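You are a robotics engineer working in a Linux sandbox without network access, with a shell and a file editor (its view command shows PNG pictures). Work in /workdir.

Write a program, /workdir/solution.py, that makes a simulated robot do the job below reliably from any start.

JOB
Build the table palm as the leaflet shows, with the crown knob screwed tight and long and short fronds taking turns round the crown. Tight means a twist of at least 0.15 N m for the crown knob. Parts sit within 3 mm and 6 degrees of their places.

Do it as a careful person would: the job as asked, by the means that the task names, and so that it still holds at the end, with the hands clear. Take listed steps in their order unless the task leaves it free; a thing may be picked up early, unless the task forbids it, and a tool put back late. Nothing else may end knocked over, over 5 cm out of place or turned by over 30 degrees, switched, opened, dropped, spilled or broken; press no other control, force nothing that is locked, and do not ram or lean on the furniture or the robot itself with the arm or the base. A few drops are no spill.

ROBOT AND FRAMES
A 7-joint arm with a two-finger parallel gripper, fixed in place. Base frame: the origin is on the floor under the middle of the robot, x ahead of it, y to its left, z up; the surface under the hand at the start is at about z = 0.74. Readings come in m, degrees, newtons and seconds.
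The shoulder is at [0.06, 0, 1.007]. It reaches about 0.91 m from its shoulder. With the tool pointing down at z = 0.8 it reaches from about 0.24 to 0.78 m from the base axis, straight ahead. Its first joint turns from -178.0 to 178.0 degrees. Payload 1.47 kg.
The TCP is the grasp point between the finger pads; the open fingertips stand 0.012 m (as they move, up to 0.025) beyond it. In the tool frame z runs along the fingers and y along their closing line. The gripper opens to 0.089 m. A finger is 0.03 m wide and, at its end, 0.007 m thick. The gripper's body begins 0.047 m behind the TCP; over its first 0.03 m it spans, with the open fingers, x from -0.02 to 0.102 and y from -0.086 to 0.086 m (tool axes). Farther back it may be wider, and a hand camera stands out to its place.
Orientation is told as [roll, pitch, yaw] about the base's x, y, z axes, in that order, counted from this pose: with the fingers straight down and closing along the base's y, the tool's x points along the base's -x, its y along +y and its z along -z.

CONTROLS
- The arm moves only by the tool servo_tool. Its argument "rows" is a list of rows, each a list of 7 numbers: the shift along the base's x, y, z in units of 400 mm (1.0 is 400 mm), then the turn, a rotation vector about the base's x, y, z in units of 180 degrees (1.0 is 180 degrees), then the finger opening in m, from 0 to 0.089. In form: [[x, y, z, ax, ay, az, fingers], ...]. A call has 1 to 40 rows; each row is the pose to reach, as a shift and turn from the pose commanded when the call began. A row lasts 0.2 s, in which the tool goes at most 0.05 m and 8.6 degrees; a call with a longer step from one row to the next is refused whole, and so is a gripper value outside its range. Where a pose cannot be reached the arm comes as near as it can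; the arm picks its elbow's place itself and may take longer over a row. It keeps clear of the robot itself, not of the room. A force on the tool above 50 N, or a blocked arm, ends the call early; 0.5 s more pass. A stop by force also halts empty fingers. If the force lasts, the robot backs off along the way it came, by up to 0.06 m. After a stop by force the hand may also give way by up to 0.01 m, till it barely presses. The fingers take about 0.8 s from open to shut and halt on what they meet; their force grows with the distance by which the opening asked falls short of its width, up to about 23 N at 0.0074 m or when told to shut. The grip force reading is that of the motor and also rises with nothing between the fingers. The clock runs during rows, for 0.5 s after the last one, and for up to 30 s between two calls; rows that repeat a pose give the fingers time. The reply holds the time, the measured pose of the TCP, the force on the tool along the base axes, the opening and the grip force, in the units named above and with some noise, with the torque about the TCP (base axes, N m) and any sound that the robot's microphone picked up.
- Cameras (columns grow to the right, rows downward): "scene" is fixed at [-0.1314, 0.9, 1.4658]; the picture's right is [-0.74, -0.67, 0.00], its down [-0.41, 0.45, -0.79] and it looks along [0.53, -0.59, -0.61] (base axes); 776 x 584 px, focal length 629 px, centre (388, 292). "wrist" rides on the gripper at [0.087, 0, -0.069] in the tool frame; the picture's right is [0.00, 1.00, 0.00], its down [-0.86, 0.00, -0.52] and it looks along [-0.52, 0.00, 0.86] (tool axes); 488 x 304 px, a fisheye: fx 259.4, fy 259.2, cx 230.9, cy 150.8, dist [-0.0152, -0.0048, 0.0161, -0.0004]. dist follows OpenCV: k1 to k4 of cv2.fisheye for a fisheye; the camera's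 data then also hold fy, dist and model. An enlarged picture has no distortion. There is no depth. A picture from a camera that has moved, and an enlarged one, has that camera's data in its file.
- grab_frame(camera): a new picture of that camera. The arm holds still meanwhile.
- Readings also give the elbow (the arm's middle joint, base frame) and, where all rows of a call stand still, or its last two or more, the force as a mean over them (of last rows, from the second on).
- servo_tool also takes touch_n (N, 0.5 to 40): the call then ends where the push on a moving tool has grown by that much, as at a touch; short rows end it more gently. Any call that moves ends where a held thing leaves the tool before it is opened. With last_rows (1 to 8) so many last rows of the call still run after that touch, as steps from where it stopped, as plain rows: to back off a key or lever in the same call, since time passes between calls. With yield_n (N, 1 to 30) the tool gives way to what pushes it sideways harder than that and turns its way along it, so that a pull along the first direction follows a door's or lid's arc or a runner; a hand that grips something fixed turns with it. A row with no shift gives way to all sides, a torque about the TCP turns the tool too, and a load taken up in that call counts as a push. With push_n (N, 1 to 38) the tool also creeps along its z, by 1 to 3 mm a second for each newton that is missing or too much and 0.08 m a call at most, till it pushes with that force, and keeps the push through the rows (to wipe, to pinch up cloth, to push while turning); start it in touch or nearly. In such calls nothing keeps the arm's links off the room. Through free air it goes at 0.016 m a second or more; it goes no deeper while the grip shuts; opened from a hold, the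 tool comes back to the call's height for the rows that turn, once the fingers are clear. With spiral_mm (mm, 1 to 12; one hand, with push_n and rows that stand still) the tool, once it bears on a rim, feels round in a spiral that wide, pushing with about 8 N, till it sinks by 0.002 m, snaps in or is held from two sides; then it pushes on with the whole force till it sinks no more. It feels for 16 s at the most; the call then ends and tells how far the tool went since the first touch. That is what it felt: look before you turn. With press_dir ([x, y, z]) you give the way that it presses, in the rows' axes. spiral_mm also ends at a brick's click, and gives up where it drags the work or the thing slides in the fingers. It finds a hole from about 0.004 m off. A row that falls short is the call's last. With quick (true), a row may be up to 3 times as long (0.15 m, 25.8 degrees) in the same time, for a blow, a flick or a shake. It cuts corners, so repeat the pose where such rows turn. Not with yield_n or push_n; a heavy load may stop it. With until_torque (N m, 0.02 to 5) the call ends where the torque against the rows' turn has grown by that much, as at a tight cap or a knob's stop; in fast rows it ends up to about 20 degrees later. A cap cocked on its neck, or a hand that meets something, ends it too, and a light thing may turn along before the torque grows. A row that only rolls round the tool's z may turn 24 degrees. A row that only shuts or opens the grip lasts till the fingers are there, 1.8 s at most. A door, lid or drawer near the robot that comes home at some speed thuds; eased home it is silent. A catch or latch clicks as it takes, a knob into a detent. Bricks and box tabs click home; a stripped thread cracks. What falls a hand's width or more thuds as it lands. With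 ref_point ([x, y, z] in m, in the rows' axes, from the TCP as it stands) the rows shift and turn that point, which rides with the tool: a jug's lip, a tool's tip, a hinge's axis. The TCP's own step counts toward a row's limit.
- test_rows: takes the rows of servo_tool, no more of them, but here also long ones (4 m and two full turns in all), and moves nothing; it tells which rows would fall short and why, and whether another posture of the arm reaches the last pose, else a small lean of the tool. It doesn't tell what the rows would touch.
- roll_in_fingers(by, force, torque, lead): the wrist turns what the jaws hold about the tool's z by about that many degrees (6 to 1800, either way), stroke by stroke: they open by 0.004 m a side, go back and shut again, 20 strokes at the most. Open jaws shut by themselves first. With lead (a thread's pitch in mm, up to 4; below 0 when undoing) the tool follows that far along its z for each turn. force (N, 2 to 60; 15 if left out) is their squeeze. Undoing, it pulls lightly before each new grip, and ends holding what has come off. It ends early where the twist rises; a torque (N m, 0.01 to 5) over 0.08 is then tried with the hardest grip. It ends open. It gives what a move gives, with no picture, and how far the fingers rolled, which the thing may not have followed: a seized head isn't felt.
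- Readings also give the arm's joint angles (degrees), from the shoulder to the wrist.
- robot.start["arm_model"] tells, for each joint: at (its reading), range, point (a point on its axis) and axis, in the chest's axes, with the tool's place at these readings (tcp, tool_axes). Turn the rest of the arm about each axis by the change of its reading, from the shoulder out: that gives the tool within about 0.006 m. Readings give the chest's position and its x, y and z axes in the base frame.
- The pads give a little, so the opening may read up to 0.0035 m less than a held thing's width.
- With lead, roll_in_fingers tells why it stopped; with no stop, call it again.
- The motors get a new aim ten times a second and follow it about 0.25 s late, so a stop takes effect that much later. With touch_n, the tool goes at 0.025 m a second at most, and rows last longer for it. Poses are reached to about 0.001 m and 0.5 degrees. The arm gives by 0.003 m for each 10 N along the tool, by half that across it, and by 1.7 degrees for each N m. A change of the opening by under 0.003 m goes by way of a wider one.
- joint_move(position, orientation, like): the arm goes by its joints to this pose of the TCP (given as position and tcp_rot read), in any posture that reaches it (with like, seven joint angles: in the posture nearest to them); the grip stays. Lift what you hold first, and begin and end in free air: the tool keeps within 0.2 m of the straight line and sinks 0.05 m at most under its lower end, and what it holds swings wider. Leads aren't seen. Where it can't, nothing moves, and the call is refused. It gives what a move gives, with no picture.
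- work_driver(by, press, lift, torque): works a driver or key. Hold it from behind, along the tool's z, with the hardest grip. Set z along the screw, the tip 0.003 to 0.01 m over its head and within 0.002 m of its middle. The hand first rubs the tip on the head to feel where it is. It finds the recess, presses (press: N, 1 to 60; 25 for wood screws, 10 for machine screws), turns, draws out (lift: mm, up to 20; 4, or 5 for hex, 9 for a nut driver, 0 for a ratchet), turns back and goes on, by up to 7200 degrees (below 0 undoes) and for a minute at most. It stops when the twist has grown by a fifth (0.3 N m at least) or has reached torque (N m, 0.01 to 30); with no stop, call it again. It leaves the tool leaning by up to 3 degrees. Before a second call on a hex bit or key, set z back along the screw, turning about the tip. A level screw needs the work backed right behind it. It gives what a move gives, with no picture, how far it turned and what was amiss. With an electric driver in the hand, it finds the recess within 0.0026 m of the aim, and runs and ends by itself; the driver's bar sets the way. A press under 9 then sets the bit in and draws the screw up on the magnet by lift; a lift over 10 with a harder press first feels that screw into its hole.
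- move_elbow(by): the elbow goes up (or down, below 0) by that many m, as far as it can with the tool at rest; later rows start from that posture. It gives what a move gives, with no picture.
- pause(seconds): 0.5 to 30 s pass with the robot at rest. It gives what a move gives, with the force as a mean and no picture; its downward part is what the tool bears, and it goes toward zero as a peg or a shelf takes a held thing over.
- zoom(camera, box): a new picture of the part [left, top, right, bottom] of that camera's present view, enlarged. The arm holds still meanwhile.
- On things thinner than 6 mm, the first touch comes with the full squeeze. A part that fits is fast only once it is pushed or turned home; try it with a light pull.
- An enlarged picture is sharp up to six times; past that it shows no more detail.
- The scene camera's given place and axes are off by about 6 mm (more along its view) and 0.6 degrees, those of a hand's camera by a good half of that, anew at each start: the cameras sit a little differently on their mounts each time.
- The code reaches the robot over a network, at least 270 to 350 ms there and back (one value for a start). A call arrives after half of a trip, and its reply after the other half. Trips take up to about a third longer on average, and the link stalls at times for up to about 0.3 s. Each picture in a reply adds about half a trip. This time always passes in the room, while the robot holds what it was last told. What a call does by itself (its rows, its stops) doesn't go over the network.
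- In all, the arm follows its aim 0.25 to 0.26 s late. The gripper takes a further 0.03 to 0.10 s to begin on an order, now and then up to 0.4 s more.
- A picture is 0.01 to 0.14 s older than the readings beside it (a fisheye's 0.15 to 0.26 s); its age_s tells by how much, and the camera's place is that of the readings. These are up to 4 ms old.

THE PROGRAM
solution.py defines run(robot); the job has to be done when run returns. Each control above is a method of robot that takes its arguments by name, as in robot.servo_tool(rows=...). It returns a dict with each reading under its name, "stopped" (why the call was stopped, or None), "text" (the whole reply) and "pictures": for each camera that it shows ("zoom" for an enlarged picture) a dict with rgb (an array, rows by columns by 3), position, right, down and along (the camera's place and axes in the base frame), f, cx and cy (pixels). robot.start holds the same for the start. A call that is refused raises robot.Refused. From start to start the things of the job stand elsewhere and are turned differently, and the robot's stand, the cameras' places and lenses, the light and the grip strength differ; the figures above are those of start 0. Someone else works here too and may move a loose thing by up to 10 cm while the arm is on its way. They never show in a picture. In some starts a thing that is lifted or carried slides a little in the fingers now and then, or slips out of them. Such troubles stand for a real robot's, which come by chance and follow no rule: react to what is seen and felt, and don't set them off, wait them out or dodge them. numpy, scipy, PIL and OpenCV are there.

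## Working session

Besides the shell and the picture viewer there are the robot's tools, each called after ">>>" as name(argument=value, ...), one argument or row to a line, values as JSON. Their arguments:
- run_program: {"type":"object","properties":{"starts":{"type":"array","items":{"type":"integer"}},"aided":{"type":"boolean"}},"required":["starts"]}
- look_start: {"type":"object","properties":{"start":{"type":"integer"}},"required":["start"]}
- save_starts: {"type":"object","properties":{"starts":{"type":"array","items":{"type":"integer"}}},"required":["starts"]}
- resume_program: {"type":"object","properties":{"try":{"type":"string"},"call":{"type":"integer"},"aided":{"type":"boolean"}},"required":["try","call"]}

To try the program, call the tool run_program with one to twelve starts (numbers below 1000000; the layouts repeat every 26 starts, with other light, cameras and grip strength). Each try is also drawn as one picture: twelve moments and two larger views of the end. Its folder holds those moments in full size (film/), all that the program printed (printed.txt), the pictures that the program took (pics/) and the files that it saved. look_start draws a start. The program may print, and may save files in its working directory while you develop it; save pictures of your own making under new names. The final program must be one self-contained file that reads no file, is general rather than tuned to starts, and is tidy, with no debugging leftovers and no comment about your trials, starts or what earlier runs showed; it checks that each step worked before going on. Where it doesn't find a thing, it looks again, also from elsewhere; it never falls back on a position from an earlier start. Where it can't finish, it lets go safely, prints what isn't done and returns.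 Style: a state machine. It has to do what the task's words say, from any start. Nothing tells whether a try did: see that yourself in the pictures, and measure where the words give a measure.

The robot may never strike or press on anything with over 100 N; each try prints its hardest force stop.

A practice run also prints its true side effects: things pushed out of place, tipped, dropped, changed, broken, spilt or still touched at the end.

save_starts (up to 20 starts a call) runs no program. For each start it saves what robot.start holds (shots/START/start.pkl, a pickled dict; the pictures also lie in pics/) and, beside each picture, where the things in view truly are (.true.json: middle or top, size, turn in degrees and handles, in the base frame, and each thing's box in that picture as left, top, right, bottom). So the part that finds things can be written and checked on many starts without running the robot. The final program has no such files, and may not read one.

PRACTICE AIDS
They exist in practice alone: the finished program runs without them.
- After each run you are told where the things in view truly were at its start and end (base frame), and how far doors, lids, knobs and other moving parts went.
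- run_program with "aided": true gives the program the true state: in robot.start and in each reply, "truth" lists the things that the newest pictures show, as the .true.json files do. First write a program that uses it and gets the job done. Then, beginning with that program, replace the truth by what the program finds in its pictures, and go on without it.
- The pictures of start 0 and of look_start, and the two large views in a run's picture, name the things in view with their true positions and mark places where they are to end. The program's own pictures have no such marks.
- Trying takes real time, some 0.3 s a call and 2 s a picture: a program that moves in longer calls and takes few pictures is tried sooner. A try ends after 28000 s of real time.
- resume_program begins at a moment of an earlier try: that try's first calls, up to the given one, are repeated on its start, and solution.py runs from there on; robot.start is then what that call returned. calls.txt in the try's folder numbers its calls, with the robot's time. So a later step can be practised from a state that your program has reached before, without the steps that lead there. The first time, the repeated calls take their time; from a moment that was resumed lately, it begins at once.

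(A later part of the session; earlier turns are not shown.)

```bash
cd /workdir && cat src/d_find.py && cat dev/mock.py dev/off.py dev/build.py dev/dbg.py dev/trace.py
```

```text
# ---------------------------------------------------------------- the table, the pot, the leaflet and the boards

TABLE_HEIGHT = 0.74
POT_HEIGHT, POT_RADIUS, GRAVEL_RADIUS = 0.038, 0.076, 0.068
GRAVEL_TINT = np.array([-0.04, 0.14])
SHEET_WIDTH, SHEET_LENGTH, SHEET_SLOPE = 0.42, 0.297, 59.0
BOARD_HEIGHT, PARTS_BOARD, RACK_BOARD = 0.008, (0.18, 0.30), (0.30, 0.26)
HOLDER_SIZE, HOLDER_HEIGHT = (0.022, 0.024), 0.016
HOLDERS = grid((-0.1343, 0.0055), (-0.0975, -0.0325, 0.0325, 0.0975), [HOLDER_HEIGHT])


def find_facing(picture):
    """The azimuth that leads from the robot square across the table, from the straight lines in the scene picture.

    Of the four such directions it is the one that has the middle of the picture ahead or somewhat to its left.
    """
    eye, axes = np.array(picture["position"]), np.array([picture["right"], picture["down"], picture["along"]])
    middle, steps = eye + axes[2] * (TABLE_HEIGHT - eye[2]) / axes[2, 2], np.arange(-0.33, 0.33, 0.002)
    rays = (middle - eye + grid(steps, steps, [0]).reshape(len(steps), -1, 3)) @ axes.T
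    pixels = np.float32(rays[..., :2] / rays[..., 2:] * picture["f"] + [picture["cx"], picture["cy"]])
    plan = cv2.remap(np.log(np.float32(picture["rgb"][..., 1]) + 12), pixels, None, cv2.INTER_LINEAR)
    along_x, along_y = np.gradient(gaussian_filter(plan, 1))
    doubled = (along_x + 1j * along_y) ** 2
    doubled = gaussian_filter(doubled / (np.abs(doubled) + 0.03 ** 2), 6).ravel()
    votes = np.bincount(np.round(np.angle(doubled, deg=True) / 2).astype(int) % 90, np.abs(doubled) ** 2, 90)
    square = gaussian_filter(votes, 2, mode="wrap").argmax()
    return min(square + np.arange(-180.0, 180, 90), key=lambda facing: abs(wrap(azimuth_of(middle) - 12 - facing)))


def blueness(view):
    return view.cached("blueness", lambda: (view.rgb[..., 2] - view.rgb[..., 0]) / 80)


def find_pot(views, area, level):
    """The middle of the gravel, from the newest view that shows the pot's blue rim, or None."""
    field = Field(area, 0.002)
    rim, inside = circle(0.072, count=40), circle(0.062, count=40)
    for view in reversed(views):
        blue = field.lay([view], lambda v: np.clip((v.tint[0] - v.tint[1] - 0.05) * 4, 0, 1), level)
        score = field.gather([blue] * 40 + [-blue] * 40, np.vstack([rim, inside])) / 40
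        for _, T in field.peaks(score, None, level, 0.1, 0.35)[:1]:
            return T
    return None


def fit_pot(views, T, finest=0.001, covers=()):
    """The pot's pose from the edge of the gravel, or None. It is sought from round the given pose if it is not right there."""
    reaches = [reach for reach in (0.008, 0.004, 0.002, 0.001) if reach >= finest]
    edge, fits = loop(circle(GRAVEL_RADIUS, count=120)), []
    for shift in [0 * Z, *circle(0.007, count=6)]:
        fits.append(fit_edges(views, edge, shifted(T, shift), SLIDE, reaches, blueness, covers=covers))
        if fits[-1][1] > 0.7:
            break
    T, support = max(fits, key=lambda fit: fit[1])
    return T if support > 0.5 else None


def balance(camera, views, centre):
    """Sets the camera's gains so that the gravel shows its true colour."""
    gravel = np.vstack([circle(radius, count=200) for radius in (0.03, 0.04, 0.05)]) + centre
    colours = [view.sample(np.float32(view.raw), view.project(gravel)).mean(0) for view in views
               if view.sample(view.free, view.project(gravel)).min() > 0.99 and fit_pot([view], pose(None, centre), 0.004) is not None]
    if colours:
        red, green, blue = np.median(colours, axis=0)
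        camera.gains = np.float32([green / red, 1, green / blue] * np.exp(-np.insert(GRAVEL_TINT, 1, 0)))


def match_gravel(views, centre):
    """Follows patches of gravel through the views: rows of view number, patch number and pixel."""
    step, half, reach = 0.0003, 14, 45
    corner = centre - [250 * step, 250 * step, 0]
    plans = [view.plan(np.float32(view.raw[..., 1]), corner, step, (500, 500)) for view in views]
    spots = [(i, j) for i in range(70, 440, 30) for j in range(70, 440, 30) if 40 < np.hypot(i - 250, j - 250) < 185]
    rows = []
    for (k, plan), (n, (i, j)) in itertools.product(enumerate(plans), enumerate(spots)):
        patch = plans[0][j - half:j + half + 1, i - half:i + half + 1]
        area = plan[j - half - reach:j + half + reach + 1, i - half - reach:i + half + reach + 1]
        score = cv2.matchTemplate(area, patch, cv2.TM_CCOEFF_NORMED)
        _, best, _, (a, b) = cv2.minMaxLoc(score)
        if best > 0.8 and 0 < min(a, b) and max(a, b) < 2 * reach:
            fine = [(before - after) / (2 * (before + after - 2 * best))
                    for before, after in (score[b, [a - 1, a + 1]], score[[b - 1, b + 1], a])]
            place = corner + step * np.r_[np.add([i + a - reach, j + b - reach], fine), 0]
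            rows.append((k, n, *views[k].project(place)))
    return np.array(rows)


def calibrate(camera, views, centre):
    """Sets the camera's mount so that all views agree on the gravel. Returns the gravel's height, or None."""
    rows = match_gravel(views, centre)
    which, patch = rows[:, 0].astype(int), np.unique(rows[:, 1], return_inverse=True)[1]
    if (np.bincount(which) > 30).sum() < 6:
        return None

    def misses(x):
        camera.mount = pose(spin(x[3:6]), x[:3] / 1000)
        places = np.zeros((len(rows), 2))
        for k, view in enumerate(views):
            view.update()
            places[which == k] = view.on_level(rows[which == k, 2:], centre[2] + x[6] / 1000)[:, :2]
        mean = np.column_stack([np.bincount(patch, places[:, i]) / np.bincount(patch) for i in (0, 1)])
        return np.r_[((places - mean[patch]) * 30 / mean.std(0).mean()).ravel(), 0.05 * x[:3]]

    fit = least_squares(misses, np.zeros(7), loss="soft_l1", f_scale=0.15)
    if np.median(np.abs(misses(fit.x))) > 0.25:
        camera.mount = np.eye(4)
        return None
    return centre[2] + fit.x[6] / 1000


def sheet_points(ups, acrosses):
    return np.array([up * heading(0, SHEET_SLOPE) + across * Y for up in ups for across in acrosses])


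def find_leaflet(views, area, table):
    """The pose of the middle of the leaflet's lower edge, x pointing behind it, or None."""
    def paper(view):
        a, b = view.tint
        return view.cached("paper", lambda: np.float32((np.abs(a - 0.03) < 0.11) & (np.abs(b) < 0.13) & (view.rgb[..., 1] > 45)))

    field, edge = Field(area, 0.006), SHEET_WIDTH / 2
    ups = (0.008, 0.05, 0.10, 0.15)
    on = np.vstack([sheet_points(ups[:1], np.linspace(0.008 - edge, edge - 0.008, 16)),
                    sheet_points(ups[1:], np.linspace(0.008 - edge, edge - 0.008, 5))])
    off = np.vstack([grid([-0.008], np.linspace(-edge, edge, 16), [0]), sheet_points(ups, (-edge - 0.01, edge + 0.01))])
    levels = {z: field.lay(views, paper, table + z) for z in set(on[:, 2]) | set(off[:, 2])}
    layers = [levels[z] for z in on[:, 2]] + [-levels[z] for z in off[:, 2]]
    score, turned = field.search(layers, np.vstack([on, off]), range(-180, 180, 2))
    found = field.peaks(score, turned, table, 0.3, 0.25)
    return found[0][1] if found else None


def find_board(views, area, table, size, other=None):
    """The pose of the middle of a light board's top, or None. It does not lie on the other board."""
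    def lightness(view):
        return view.cached("lightness", lambda: contrast(view)[..., 1] * np.float32(view.tint[0] < 0.1)
                           + np.float32(view.tint[0] >= 0.1) * np.median(contrast(view)[..., 1]))

    top, field = table + BOARD_HEIGHT, Field(area, 0.003)
    if other is not None:
        cv2.circle(field.inside, np.int32((other[:2, 3] - field.low) / field.step), round(0.2 / field.step), 0, -1)
    light = cv2.GaussianBlur(field.lay(views, lightness, top, 1e-3), (0, 0), 1)
    slope = [np.clip(cv2.Sobel(light, cv2.CV_32F, *order) / 0.5, -1, 1) for order in ((1, 0), (0, 1))]
    outline = rectangle(*size, count=10)
    best = (0.3, None)
    for yaw in range(-90, 90, 2):
        turn = spin(yaw * Z)
        inward = [slope[0] * n[0] + slope[1] * n[1] for n in np.cross(Z, outline[::10, 3:]) @ turn.T]
        score = field.gather([side for side in inward for _ in range(10)], outline[:, :3] @ turn.T) / len(outline)
        j, i = np.unravel_index(score.argmax(), score.shape)
        if score[j, i] > best[0]:
            best = score[j, i], pose(turn, [*(field.low + field.step * np.array([i, j])), top])
    if best[1] is None:
        return None
    return fit_edges(views, rectangle(*size, count=20), best[1], FLAT, (0.005, 0.003, 0.002), lightness)[0]
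# offline smoke test: ideal robot, perception stubbed; uses the debug build in solution.py
import sys,os,pickle,glob,time;sys.path.insert(0,'/workdir/dev')
import off
src=open('/workdir/solution.py').read()
def play(run,k=0,edit=None):
    S=[s for s in off.stream(f'/workdir/runs/{run}/states.pkl') if s[0]=='choose'];st=pickle.load(open(f'/workdir/runs/{run}/start.pkl','rb'))
    d=f'/tmp/mock_{run}';os.makedirs(d,exist_ok=True);os.chdir(d);[os.remove(f) for f in glob.glob('*')]
    G={};exec(compile(src,'solution.py','exec'),G);globals().update({k:v for k,v in G.items() if k[0]!='_' and k not in('print','run')})
    K={k.name:k for k in TRUNK+[KNOB,LONG,SHORT]}
    class R:
        class Refused(Exception): pass
        start=st
        def __init__(s):
            s.kin=Kinematics(st);s.T=pose(TOOL_DOWN,st['position']);s.q=np.array(st['joint angles'],float);s.w=.089;s.t=0
        def reply(s,stopped=None):
            return {'time':round(s.t),'position':s.T[:3,3].round(5).tolist(),'tcp_rot':Rotation.from_matrix(s.T[:3,:3]@TOOL_DOWN).as_euler('xyz',degrees=True).round(2).tolist(),'joint angles':s.q.tolist(),'opening':s.w,'grasp_force':0,'wrist_force':[0,0,0],'stopped':stopped,'text':''}
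        def servo_tool(s,rows,**o):
            j=G['_JOB'][0];base=s.T.copy();tag=G['TAG'][0];s.t+=1+.2*len(rows);ob=None;worst=1
            for r in np.array(rows):
                T=pose(spin(r[3:6]*180)@base[:3,:3],base[:3,3]+.4*r[:3]);a,b=gap(T,s.T)
                if a>.05 or b>8.6: raise s.Refused(f'step {a} {b}')
                s.w=max(r[6],j.plan.hold.width) if j.plan and tag!='survey' and r[6]<j.plan.hold.width else r[6]
                if 'touch_n' in o and tag!='pick':
                    z=j.tool_for(j.plan.goal)[2,3]-{'thread':1,'screw':.005}.get(tag,0)
                    if T[2,3]<z: T[2,3]=z;s.T=T;return s.reply('touch')
                q=s.kin.solve(T,s.q)
                if q is None or abs(q[6])>178: G['note']('!! unreachable row',tag,T[:3,3].round(2),s.q.round());q=s.kin.posture(T)
                if q is None: return s.reply()
                s.T=T;s.q=s.q if q is None else q;ob=ob or j.site.obstacles();worst=min(worst,ob.arm(s.kin.links(s.q)))
            if worst<0.003: G['note']('!! links',tag,round(worst,3),s.q.round())
            return s.reply()
        def joint_move(s,position,orientation,like):
            s.t+=1.5;s.q=np.array(like);G['note']('   jm');return s.reply()
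        def pause(s,**o): return s.reply()
        def move_elbow(s,**o): return s.reply()
        def roll_in_fingers(s,**o): return s.reply('twist')
        def zoom(s,**o):
            C=s.T@CAMERA;return {'pictures':{'zoom':dict(rgb=np.zeros((8,8,3),np.uint8),f=10,cx=4,cy=4,position=C[:3,3],along=C[:3,2],right=C[:3,0])}}
    J=lambda:G['_JOB'][0]
    def survey(self):
        site=self.site
        if site.pot is None:
            _,_,_,site.table,site.pot,site.leaflet,site.rack,site.boards,L,B,*_=S[k]
            site.loose=[Part(K[n],T) for n,T in L];site.built=[Part(K[n],T) for n,T in B]
            if edit: edit(self)
        self.passed_over,self.must_look=[],False
        return self.measure_crown if any(p.kind is KNOB for p in site.built) else self.choose
    Job.survey=survey
    def settled(p):
        if isinstance(p.kind,Round):
            t=min(p.kind.tilts,key=lambda t:abs(t-p.tilt)-(30*(t==0) if p.tilt<33 else 0));m=p.middle.copy();m[2]=J().site.floor(m[None])[0]
            return Part(p.kind,p.kind.resting(t,azimuth_of(p.pose[:3,2])*(t%180>0),m))
        return p
    G.update(identify=lambda *a:settled(J().part),refit=lambda v,p,s:p,still_there=lambda *a:True,fit_pot=lambda v,T,**k:T,fit_in_hand=lambda v,p,s:p.pose,on_trunk=lambda *a:True,
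        guess_crown=lambda v,w,s:s.crown().pose,fit_crown=lambda v,s,*a:s.crown().pose,palm_still_there=lambda *a:True,fit_frond=lambda v,f,*a,**k:Part(f.kind,f.pose,.95),fit_outline=lambda v,s,T,*a:(T,.9,1),fit_holder=lambda v,h,s:h)
    t=time.process_time();G['run'](R());N=open('notes.txt').read().split('\n')
    print(run,N[-2].split('cpu')[0],f'cpu {time.process_time()-t:.0f}','jm',sum('jm' in l for l in N),[l.split()[3] for l in N if ' plan ' in l and l.split()[3] not in('plant','thread','screw')],'; '.join(l[:110] for l in N if '!!' in l or 'Not done' in l),flush=True)
if __name__=='__main__':
    for run in sys.argv[1:]: play(run)
import sys;sys.path.insert(0,'/workdir/dev')
from sol import *
import pickle,time,json,glob
from mont import mont
np.set_printoptions(precision=4,suppress=True,linewidth=200)
def old(s):
    D=pickle.load(open(f'/workdir/runs/009_start{s}/log.pkl','rb'));cam=CameraSetup();V=[]
    for e in D['log']:
        if e['cam']=='wrist':
            v=View(e['pic'],cam,pose(e['R'],e['p']),e['opening']);v.tag=e['tag'];V.append(v)
    for v in V: v.update()
    return V,D,cam
def stream(path):
    out=[]
    with open(path,'rb') as f:
        while True:
            try: out.append(pickle.load(f))
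            except EOFError: return out
def load(run,calibrated=True):
    d=glob.glob(f'/workdir/runs/{run}')[0];E=stream(d+'/views.pkl');cam=CameraSetup();V=[]
    cam.offsets=[e['off'] for e in E]
    if calibrated: cam.mount=E[-1]['mount'];cam.gains=E[-1]['gains']
    for e in E:
        v=View.__new__(View);v.raw=e['raw'];v.size=v.raw.shape[1::-1];v.focal=e['f'];v.centre=e['c'];v.camera=cam;v.tool=e['tool'];v.opening=e['opening'];v.told=e['told']
        v.tag=e['tag'];v.e=e;v.index=len(V);v.update();V.append(v)
    return V,pickle.load(open(d+'/start.pkl','rb')),cam
KINDS={k.name:k for k in TRUNK+[KNOB,LONG,SHORT]}
def states(run):
    d=glob.glob(f'/workdir/runs/{run}')[0];st=pickle.load(open(d+'/start.pkl','rb'));out=[];facing=find_facing(st['pictures']['scene'])
    for name,call,nv,table,pot,leaflet,rack,boards,loose,built,part,inh,goal in stream(d+'/states.pkl'):
        s=Site(table,Kinematics(st).shoulder,facing);s.pot,s.leaflet,s.rack,s.boards=pot,leaflet,rack,boards
        s.loose=[Part(KINDS[n],T) for n,T in loose];s.built=[Part(KINDS[n],T) for n,T in built]
        p=None if not part else next((q for q in s.loose if q.kind.name==part[0] and np.allclose(q.pose,part[1])),Part(KINDS[part[0]],part[1]))
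        out.append(dict(name=name,call=call,view=nv,site=s,part=p,in_hand=inh,goal=goal))
    return out
def overlay(v,pts=(),size=None,colour=(255,0,0),gamma=1):
    im=(255*(v.raw/255)**gamma).astype(np.uint8).copy()
    for P in pts:
        for q in v.project(P): cv2.circle(im,tuple(int(x) for x in q.clip(-999,999).round()),1,colour,-1)
    return im
def outline(v,kind,T,im=None,colour=(255,0,0)):
    im=v.raw.copy() if im is None else im
    c,_=cv2.findContours(np.uint8(v.draw(kind.bodies(T))),cv2.RETR_LIST,cv2.CHAIN_APPROX_NONE);cv2.drawContours(im,c,-1,colour,1);return im
import re
def calls(run):
    C={}
    for l in open(glob.glob(f'/workdir/runs/{run}')[0]+'/calls.log'):
        m=re.search(r"t ([\d.]+) (\[.*?\]) (\[.*?\]) F (\[.*?\]) M (\[.*?\]) w (\S+)",l)
        if m: C[int(l.split()[0])]=(pose(Rotation.from_euler('xyz',eval(m[3]),degrees=True).as_matrix()@TOOL_DOWN,eval(m[2])),np.array(eval(m[4])),float(m[6]),l)
    return C
class Stub:
    Refused=KeyError
    def __init__(s,st): s.start=st
def arm_at(st,v,tool=None,width=None):
    a=Arm(Stub(st));a.tool=v.tool.copy() if tool is None else tool;a.aim=a.tool.copy();a.joints=v.e['joints'].copy();a.width=v.opening if width is None else width;a.opening=a.width;return a
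def state_at(S,call,name):
    return [s for s in S if s['call']<=call and s['name']==name][-1]
import sys,glob
parts=sorted(glob.glob('/workdir/src/[a-z]_*.py'))
s=''.join(open(p).read() for p in parts)
open('/workdir/dev/sol.py','w').write(s)
for extra in sys.argv[1:]: s+='\n\n'+open(extra).read()
open('/workdir/solution.py','w').write(s)
compile(s,'solution.py','exec');print(len(s.split('\n')),'lines')
# ---- debug layer (development only)
import pickle as _pk, time as _time
LOG = []
TAG = ['']
_shoot = Arm.shoot
def _logged_shoot(self, target, radius):
    v = _shoot(self, target, radius)
    e = dict(tag=TAG[0], raw=v.raw, f=v.focal, c=v.centre, told=v.told, tool=v.tool, opening=v.opening, off=self.camera.offsets[-1],
             target=np.array(target), time=self.reply.get('time'), truth=_TRUTH[0], n=_CALLS[0], mount=self.camera.mount.copy(), gains=self.camera.gains.copy(), joints=self.joints.copy())
    v.index = len(LOG); LOG.append(1)
    with open('views.pkl', 'ab') as f: _pk.dump(e, f)
    return v
Arm.shoot = _logged_shoot
_TRUTH = [None]; _CALLS = [0]
def note(*a):
    with open('notes.txt', 'a') as f: print(f'[{_CALLS[0]} v{len(LOG)}]', *a, file=f)
class Spy:
    def __init__(self, robot):
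        self._r = robot; self.start = robot.start; self.Refused = robot.Refused
        _TRUTH[0] = robot.start.get('truth')
        _pk.dump(dict(robot.start), open('start.pkl', 'wb'))
    def __getattr__(self, name):
        fn = getattr(self._r, name)
        def call(**k):
            _CALLS[0] += 1
            try: r = fn(**k)
            except self._r.Refused as e:
                with open('calls.log', 'a') as f: print(_CALLS[0], name, 'REFUSED', e, file=f)
                raise
            if r.get('truth') is not None and name in ('zoom', 'grab_frame'): _TRUTH[0] = r['truth']
            with open('calls.log', 'a') as f:
                print(_CALLS[0], TAG[0], name, {a: (len(b) if a == 'rows' else b) for a, b in k.items()}, 't', r.get('time'), r.get('position'), r.get('tcp_rot'), 'F', r.get('mean force', r.get('wrist_force')), 'M', r.get('moment'), 'w', r.get('opening'), r.get('grasp_force'), 'J', r.get('joint angles') and [round(a) for a in r['joint angles']],
                      'STOP ' + str(r['stopped']) if r.get('stopped') else '', [l for l in r.get('text', '').split('\n') if l.split(':')[0] not in _KNOWN][:6] if name != 'zoom' else '', file=f)
            return r
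        return call
_KNOWN = {'time', 'position', 'tcp_rot', 'wrist_force', 'moment', 'opening', 'grasp_force', 'joint angles', 'elbow', 'chest position', 'chest axes', 'mean force', ''}
np.set_printoptions(precision=4, suppress=True, linewidth=200)
# ---- tracing of the job (development only)
def _short(T):
    return f"{(T[:3,3]*1000).round(1)} yaw{azimuth_of(T[:3,0]):.0f} tilt{angle_between(T[:3,2],Z):.1f}"
def _truth_near(name, p):
    T = [t for t in (_TRUTH[0] or []) if name.split()[-1] in t['name']]
    if not T: return ''
    t = min(T, key=lambda t: np.linalg.norm(p - t['centre']))
    return f" | truth d{((p - t['centre'])*1000).round(1)} yaw{t['yaw']:.0f} tilt{t['tilt']}"
def _wrap_state(name):
    f = getattr(Job, name)
    def g(self):
        TAG[0] = name; t = _time.process_time()
        note('>>', name, self.part.kind.name if self.part else '', 't', self.arm.reply['time'])
        if name == 'pick':
            h = self.plan.hold; tool = self.part.pose @ h.grasp
            note('   plan', self.deliver.__name__, f'cost {self.plan.cost:.1f} tilt {angle_between(tool[:3,2],-Z):.0f}/{angle_between((self.plan.goal@h.grasp)[:3,2],-Z):.0f} tip', (apply(h.grasp, finger_tip(h.width)*Z)*1000).round(), 'x', h.grasp[:3,0].round(1), 'goal', _short(self.plan.goal))
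        _pk.dump((name, _CALLS[0], len(LOG), self.site.table, self.site.pot, self.site.leaflet, self.site.rack, self.site.boards, [(p.kind.name, p.pose) for p in self.site.loose], [(p.kind.name, p.pose) for p in self.site.built],
                  self.part and (self.part.kind.name, self.part.pose), self.in_hand, self.plan and self.plan.goal), open('states.pkl', 'ab'))
        try: r = f(self)
        except Trouble as e:
            note('!!', name, type(e).__name__, e); raise
        except Exception as e:
            import traceback; note('!! CRASH', name, traceback.format_exc()); raise
        if name == 'map_table':
            note('   map', sorted((p.kind.name.split()[0][:4] + p.kind.name.split()[-1][:2], round(float(p.quality), 2)) for p in self.site.loose), 'cpu', round(_time.process_time() - t))
        if name == 'measure_crown': note('   crown', _short(self.site.crown().pose), _truth_near('slotted', self.site.crown().middle))
        if name == 'pick': note('   width', self.arm.width)
        return r
    g.__name__ = name
    setattr(Job, name, g)
for _n in [n for n, f in vars(Job).items() if callable(f) and getattr(f, '__code__', None) and f.__code__.co_argcount == 1 and n not in ('run', '__init__', 'update_views', 'load_bodies', 'check_load', 'check_pot', 'hold_over_rod', 'leave_loose', 'carry_low', 'carry')]: _wrap_state(_n)
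_refit, _inhand, _fit_pot, _fit_frond = refit, fit_in_hand, fit_pot, fit_frond
def refit(views, part, site):
    r = _refit(views, part, site)
    note('   refit', None if r is None else f'q{r.quality:.2f} moved {gap(r.pose, part.pose)[0]*1000:.1f} ' + _short(r.pose) + _truth_near(r.kind.name, r.middle)); return r
def fit_in_hand(view, part, site):
    T = _inhand(view, part, site); a = inverse(view.tool)
    note('   inhand', 'prior', _truth_near(part.kind.name, part.middle), 'KEPT' if T is part.pose else '', (((a @ T)[:3,3] - (a @ part.pose)[:3,3])*1000).round(1), rotvec_of((a @ T)[:3,:3] @ (a @ part.pose)[:3,:3].T).round(1), _truth_near(part.kind.name, apply(T, part.kind.middle))); return T
def fit_pot(views, T, *a, **k):
    r = _fit_pot(views, T, *a, **k)
    if TAG[0] not in ('calibrate',): note('   pot', None if r is None else ((r[:3,3] - T[:3,3])*1000).round(1))
    return r
def fit_frond(views, frond, site, covers, cells, **o):
    r = _fit_frond(views, frond, site, covers, cells, **o)
    if TAG[0] == 'check_frond':
        d = inverse(frond.pose) @ r.pose
        note('   planted', f'q{r.quality:.2f}', (d[:3,3]*1000).round(1), rotvec_of(d[:3,:3]).round(1), _truth_near(r.kind.name, apply(_JOB[0].plan.goal, r.kind.middle)))
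    return r
_fit_crown, _on_trunk, _psthere, _fit_outline = fit_crown, on_trunk, palm_still_there, fit_outline
def fit_crown(views, site, covers=()):
    r = _fit_crown(views, site, covers); c = site.crown()
    note('   crownfit', None if r is None else (((r[:3,3]-c.pose[:3,3])*1000).round(1), round(wrap(azimuth_of(r[:3,0])-azimuth_of(c.pose[:3,0])),1), _truth_near('slotted', apply(r, c.kind.middle)), 'my yaw', round(azimuth_of(r[:3,0]),1))); return r
def on_trunk(view, part):
    r = _on_trunk(view, part); note('   on_trunk', r, round(angle_between(view.eye-part.middle, Z)), _truth_near(part.kind.name, part.middle)); return r
def fit_outline(views, shape, T, *a, **k):
    r = _fit_outline(views, shape, T, *a, **k)
    if shape is KNOB and TAG[0] in ('tighten', 'plant', 'check_knob'): note('   knobfit', ((r[0][:3,3]-T[:3,3])*1000).round(1), round(r[1],2), round(r[2],2), _truth_near('knob', apply(r[0], KNOB.middle)))
    return r
_press = Job.press_down
def _logged_press(self, tool, touch):
    r = _press(self, tool, touch); T = self.arm.tool @ self.in_hand
    note('   press', touch, 'part at', (T[:3,3]*1000).round(1), 'off', ((self.arm.tool[:3,3]-tool[:3,3])*1000).round(1), 'F', self.arm.force); return r
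Job.press_down = _logged_press
_print = print
def print(*a, **k):
    if 'file' in k: _print(*a, **k)
    elif a[0].startswith('Not done'): note(*a)
_travel = Arm.travel
def _t(self, goal, obstacles):
    r = _travel(self, goal, obstacles)
    if not r: note('   no travel', goal[:3,3], round(self.elbow_room(obstacles, self.joints_model.posture(goal)), 3))
    return r
Arm.travel = _t
_fit_holder, _weight, _ease = fit_holder, Arm.weight, Arm.ease_grip
def fit_holder(views, holder, site):
    r = _fit_holder(views, holder, site); note('   holder', None if r is None else ((r[:3,3]-holder[:3,3])*1000).round(1)); return r
def _w(self):
    r = _weight(self); note('   weight', round(r, 2)); return r
def _e(self):
    w = self.width; _ease(self); note('   ease', w, self.width, self.reply['grasp_force'], self.force)
Arm.weight, Arm.ease_grip = _w, _e
Job.PATIENCE = 8
_JOB = [None]
def run(robot):
    _JOB[0] = Job(Spy(robot)); _JOB[0].run(); note('END', len(_JOB[0].site.built), _JOB[0].arm.reply['time'], 'cpu', round(_time.process_time()))
```

```bash
cd /workdir && sed -i 's/^def _t(self, goal, obstacles):/def _t(self, goal, obstacles, *a):/; s/r = _travel(self, goal, obstacles)$/r = _travel(self, goal, obstacles, *a)/' dev/trace.py && grep -n "_travel" dev/trace.py && export OMP_NUM_THREADS=1 && python dev/build.py dev/dbg.py dev/trace.py && (python dev/mock.py 026_start22 > /tmp/m22.txt 2>&1 &) ; cat src/h_arm.py
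```

```text
68:_travel = Arm.travel
70:    r = _travel(self, goal, obstacles, *a)
2762 lines


# ---------------------------------------------------------------- moving and looking

class Arm:
    """Moves the robot, keeps track of its commanded pose and takes its pictures."""
    ROW_SHIFT, ROW_TURN = 0.045, 8.2
    SIDESTEPS = (0, 0), (0.04, 0), (0.09, 0), (0.07, 45), (0.07, -45), (0.13, 70), (0.13, -70)

    def __init__(self, robot):
        self.robot = robot
        self.joints_model = Kinematics(robot.start)
        self.lens = robot.start["pictures"]["wrist"]
        self.camera = CameraSetup()
        self.read(robot.start)
        self.aim = self.tool.copy()
        self.opening = WIDE_OPEN
        self.load = None

    def read(self, reply):
        self.reply = reply
        self.tool = pose(Rotation.from_euler("xyz", reply["tcp_rot"], degrees=True).as_matrix() @ TOOL_DOWN,
                         reply["position"])
        self.joints = np.array(reply["joint angles"], float)
        self.width = reply["opening"]
        self.force = np.array(reply.get("mean force", reply["wrist_force"]), float)
        return reply

    def command(self, name, **arguments):
        """Calls a control that moves the tool in its own way."""
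        try:
            self.read(getattr(self.robot, name)(**arguments))
        except self.robot.Refused as refusal:
            raise Refusal(f"{name} was refused: {refusal}")
        self.aim = self.tool.copy()
        if self.load is not None and (self.width < 0.003 or "held thing left" in (self.reply["stopped"] or "")):
            self.load = None
            raise Lost("the part has slipped out of the fingers")
        return self.reply

    def follow(self, poses, opening=None, **options):
        """Runs the tool through the poses, a row each. Returns why it stopped early, or None."""
        if opening is not None:
            self.opening = float(np.clip(opening, 0, WIDE_OPEN))
        for first in range(0, len(poses), 39):
            part = poses[max(first - 1, 0):first + 39]
            if np.greater(gap(self.aim, part[0]), (0.0495, 8.5)).any():
                return "the arm has fallen behind"
            rows = [[*((T[:3, 3] - self.aim[:3, 3]) / 0.4), *(rotvec_of(T[:3, :3] @ self.aim[:3, :3].T) / 180),
                     self.opening] for T in part]
            stopped = self.command("servo_tool", rows=np.round(rows, 6).tolist(), **options)["stopped"]
            if stopped:
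                return stopped
            distance, angle = gap(self.tool, part[-1])
            if "push_n" in options or "yield_n" in options or distance > 0.008 or angle > 4:
                continue
            if np.linalg.norm(self.force) > 2.5:
                self.aim = part[-1].copy()
            elif distance < 0.0016 and angle < 0.8:
                self.aim = blend(part[-1], self.tool, 0.3)
        return None

    def line(self, goal, step=ROW_SHIFT, rest=0, **options):
        """A straight move. Returns why it stopped early, or None."""
        distance, angle = gap(self.aim, goal)
        count = int(max(distance / step, angle / self.ROW_TURN)) + 1
        return self.follow([blend(self.aim, goal, (i + 1) / count) for i in range(count)] + [goal] * rest, **options)

    def settle(self, goal):
        for _ in range(2):
            distance, angle = gap(self.tool, goal)
            if distance < 0.0006 and angle < 0.35:
                break
            self.line(goal, rest=1)

    def grip(self, opening):
        self.follow([self.aim] * 2, opening)

    def ease_grip(self):
        """Holds on so lightly that the load can turn between the pads."""
        self.grip(self.width - 0.0022)

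    def weight(self):
        """What the hand bears."""
        self.command("pause", seconds=1.5)
        return -self.force[2]

    def outline(self):
        """Points of the hand and its load, in the tool frame."""
        corners = hand_corners(self.width).reshape(-1, 3)
        return corners if self.load is None else np.vstack([corners, self.load])

    def clearance(self, obstacles, tool):
        """The least distance of the hand and its load from the obstacles."""
        clear = obstacles.hand(tool, self.width)
        return clear if self.load is None else min(clear, obstacles.cloud(apply(tool, self.load)))

    def elbow_room(self, obstacles, joints):
        """The least distance of the arm's links from the obstacles; below 0 where there is no posture."""
        return -1.0 if joints is None else obstacles.arm(self.joints_model.links(joints))

    def raised(self, tool, joints, height, obstacles):
        """Joints that lift the tool to this height, drawing it in or out where the reach ends or the arm has no room.

        The hand rather rolls a little than bring the last joint nearer to its end.
        """
        if tool[2, 3] >= height:
            return joints
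        inward = unit((self.joints_model.shoulder - tool[:3, 3]) * [1, 1, 0])
        for draw in (0, 0.04, -0.04, 0.09, -0.09, 0.15):
            found = self.joints_model.solve(shifted(tool, Z * (height - tool[2, 3]) + inward * draw), joints)
            if self.elbow_room(obstacles, found) > 0.005:
                roll = max(abs(joints[6]), self.joints_model.high[6] - 18)
                return np.r_[found[:6], np.clip(found[6], -roll, roll)]
        return None

    def rows_along(self, corners):
        """Joints and poses along straight lines in joint space, as far apart as rows may be."""
        path, last = [], self.aim
        for a, b in zip(corners, corners[1:]):
            done = 0.0
            while done < 1 and np.abs(b - a).max() > 1e-6:
                share = min(1 - done, 14 / np.abs(b - a).max())
                while True:
                    joints = a + (done + share) * (b - a)
                    tool = self.joints_model.forward(joints)[0]
                    distance, angle = gap(last, tool)
                    excess = max(distance / self.ROW_SHIFT, angle / self.ROW_TURN)
                    if excess <= 1:
                        break
                    share *= 0.97 / excess
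                path.append((joints, tool))
                done, last = done + share + 1e-9, tool
        return path

    def ways(self, now, goal, posture, obstacles):
        """Ways to the goal as corners in joint space: first those high enough even if things were moved, the low ones first.

        The later ones begin and end with a sidestep: so far, and at such an angle to the way out from under tall things.
        """
        def is_high(joints):
            points = apply(self.joints_model.forward(joints)[0], self.outline())
            return (points[:, 2] > obstacles.canopy(points)).all()

        wariness = (False,) if gap(self.aim, goal)[0] < 0.05 else (True, False)
        for (aside, angle), wary in itertools.product(self.SIDESTEPS, wariness):
            tools = [shifted(T, aside * spin(angle * Z) @ obstacles.way_out(T[:3, 3])) for T in (self.aim, goal)]
            low = [self.joints_model.solve(T, joints) if aside else joints for T, joints in zip(tools, (now, posture))]
            for height in (0, 0.82, 0.85, 0.89, 0.94, 1.0, 1.04, 1.08, 1.13, 1.2, 1.27):
                high = [None if joints is None else self.raised(T, joints, height, obstacles) for T, joints in zip(tools, low)]
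                if any(joints is None for joints in high):
                    continue
                half = np.mean(high, 0)
                half = self.raised(self.joints_model.forward(half)[0], half, height - 0.01, obstacles)
                if half is not None and (not wary or all(map(is_high, np.linspace(high, half, 5).reshape(-1, 7)))):
                    yield [now, low[0], high[0], half, high[1], low[1], posture]

    def route(self, goal, posture, obstacles):
        """The first way to the goal that keeps well clear of the obstacles, else the one with most room, else None."""
        def clearances(joints, tool):
            return np.array([self.clearance(obstacles, tool), self.elbow_room(obstacles, joints)])

        def room(joints, tool):
            need = np.min([clear - 0.002 + 0.15 * gap(T, tool)[0] for T, clear in ends], axis=0, initial=0.025)
            return 1 + ((clearances(joints, tool) - need) / np.maximum(need, 0.005)).min()

        now = self.joints_model.solve(self.aim, self.joints)
        now = self.joints if now is None else now
        ends = [(self.aim, clearances(now, self.aim)), (goal, np.maximum(clearances(posture, goal), [-np.inf, 0.006]))]
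        best, most = None, 0.2
        for corners in self.ways(now, goal, posture, obstacles):
            path = self.rows_along(corners)
            halves = [((a[0] + b[0]) / 2, blend(a[1], b[1], 0.5)) for a, b in zip(path, path[1:])]
            least = np.inf
            for point in path + halves:
                least = min(least, room(*point))
                if least <= most:
                    break
            else:
                best, most = path + [(posture, goal)], least
            if most >= 1:
                break
        return best

    def restore_posture(self, planned, obstacles):
        """Brings the elbow back to its planned place, if the hand has room for the little swing that this takes."""
        model = self.joints_model
        planned = model.solve(self.tool, planned)
        if planned is None or model.drift(self.joints, planned) < 0.015:
            return
        half = (self.joints + planned) / 2
        if self.clearance(obstacles, model.forward(half)[0]) > 0.008 and self.elbow_room(obstacles, half) > 0:
            angles = Rotation.from_matrix(self.tool[:3, :3] @ TOOL_DOWN).as_euler("xyz", degrees=True)
            with contextlib.suppress(Refusal):
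                self.command("joint_move", position=self.tool[:3, 3].tolist(), orientation=angles.tolist(), like=planned.tolist())

    def follow_route(self, path, obstacles):
        """Follows a route stretch by stretch, as rows let the elbow drift. Returns why it stopped early, or None."""
        model = self.joints_model
        while path:
            expected, limit = self.joints, model.drift(self.joints, path[0][0]) + 0.03
            for count, (planned, tool) in enumerate(path, 1):
                expected = model.solve(tool, expected)
                if expected is None or model.drift(expected, planned) > limit:
                    break
            stopped = self.follow([tool for _, tool in path[:count]])
            if stopped:
                return stopped
            self.restore_posture(planned, obstacles)
            path = path[count:]
        return None

    def travel(self, goal, obstacles, room=0.0):
        """Goes to the goal round the obstacles. Returns False where it finds no way, or not this room for the arm there."""
        posture = self.joints_model.posture(goal)
        for _ in range(3 if self.elbow_room(obstacles, posture) > room else 0):
            path = self.route(goal, posture, obstacles)
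            if path is None:
                break
            stopped = self.follow_route(path, obstacles)
            if not stopped and 0.003 < gap(self.tool, goal)[0] < 0.015:
                self.follow([self.aim])
                self.line(goal, rest=1)
            distance, angle = gap(self.tool, goal)
            if distance < 0.004 and angle < 2:
                return True
            if stopped and np.linalg.norm(self.force) > 8:
                self.line(shifted(self.aim, 0.03 * unit(self.force)))
                raise Trouble("the hand met something on its way")
        return False

    def pixel(self, tool, target):
        """Where the target lies in the fisheye picture, and how far away."""
        ray = apply(inverse(tool @ CAMERA), target)
        off_axis = np.arctan2(np.hypot(*ray[:2]), ray[2])
        return self.lens["f"] * off_axis * unit(ray[:2]) + [self.lens["cx"], self.lens["cy"]], np.linalg.norm(ray)

    def shoot(self, target, radius):
        """An enlarged wrist picture of a ball round the target."""
        self.follow([self.aim])
        centre, distance = self.pixel(self.tool, target)
        size = np.array(self.lens["rgb"].shape[1::-1])
        half = max(self.lens["f"] * np.arctan2(radius, distance), 30)
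        centre = np.clip(centre, [half, 12], size - [half, 12])
        reach = np.minimum(half, np.minimum(centre, size - centre))
        try:
            reply = self.robot.zoom(camera="wrist", box=np.r_[centre - reach, centre + reach].round().astype(int).tolist())
        except self.robot.Refused as refusal:
            raise Refusal(f"zoom was refused: {refusal}")
        return View(reply["pictures"]["zoom"], self.camera, self.tool, self.width)

    def eye_pose(self, target, eye, side, bearing=17.0):
        """The tool pose with the camera at the eye, on this side of the hand, and the target clear of the fingers."""
        out, ray = heading(side), target - eye
        pitch = np.degrees(np.arctan2(ray @ out, -ray[2])) + bearing
        rotation = frame(heading(side, pitch - 90), out)
        return pose(rotation, eye - rotation @ CAMERA[:3, 3])

    def look(self, target, radius, obstacles, distance=0.28, slant=20, apart=()):
        """Goes to the nearest pose with a free view of the target and takes a picture.

        The line of sight leans by about the slant and differs from those of the views in apart.
        """
        own = hand_corners(self.width)[:12].reshape(-1, 3)
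        own = unit((own if self.load is None else np.vstack([own, self.load])) - CAMERA[:3, 3])
        size = np.array(self.lens["rgb"].shape[1::-1])
        outward = azimuth_of(target - self.joints_model.shoulder)
        sides = [azimuth_of(self.aim[:3, 0])] + [outward + turn for turn in range(-135, 136, 45)]
        options = []
        for around, (further, lean) in itertools.product(range(0, 360, 30), ((0, 1), (0.1, 1), (0.04, 1.6), (0.06, 0.5))):
            direction = heading(outward + around, 90 - slant * lean)
            spread = min([angle_between(direction, view.eye - target) for view in apart] + [90])
            eye = target + (distance + further) * direction
            cost = 60 * obstacles.hides(eye, target, radius / 2) + 30 * further + 5 * abs(lean - 1) + max(1.6 * slant - spread, 0)
            for side, bearing in itertools.product(sides, (17, 28)):
                tool = self.eye_pose(target, eye, side, bearing)
                spot, _ = self.pixel(tool, target)
                ray = unit(apply(inverse(tool), target) - CAMERA[:3, 3])
                free = np.arccos((own @ ray).max()) * (distance + further) / radius
                if (spot > 25).all() and (spot < size - 25).all():
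                    shift, turn = gap(self.aim, tool)
                    options.append((cost + max(shift / 0.06, turn / 11) + abs(wrap(side - outward)) / 40
                                    + 60 * max(0.8 - free, 0), tool))
        tools = (tool for _, tool in sorted(options, key=lambda option: option[0])
                 if all(self.clearance(obstacles, shifted(tool, rise * Z)) > 0.025 for rise in (0, 0.05, 0.1, 0.15))
                 and self.joints_model.is_easy(tool) and self.elbow_room(obstacles, self.joints_model.posture(tool)) > 0.035)
        for tool in itertools.islice(tools, 8):
            if self.travel(tool, obstacles):
                return self.shoot(target, radius)
        raise Trouble("no place to look from")
```

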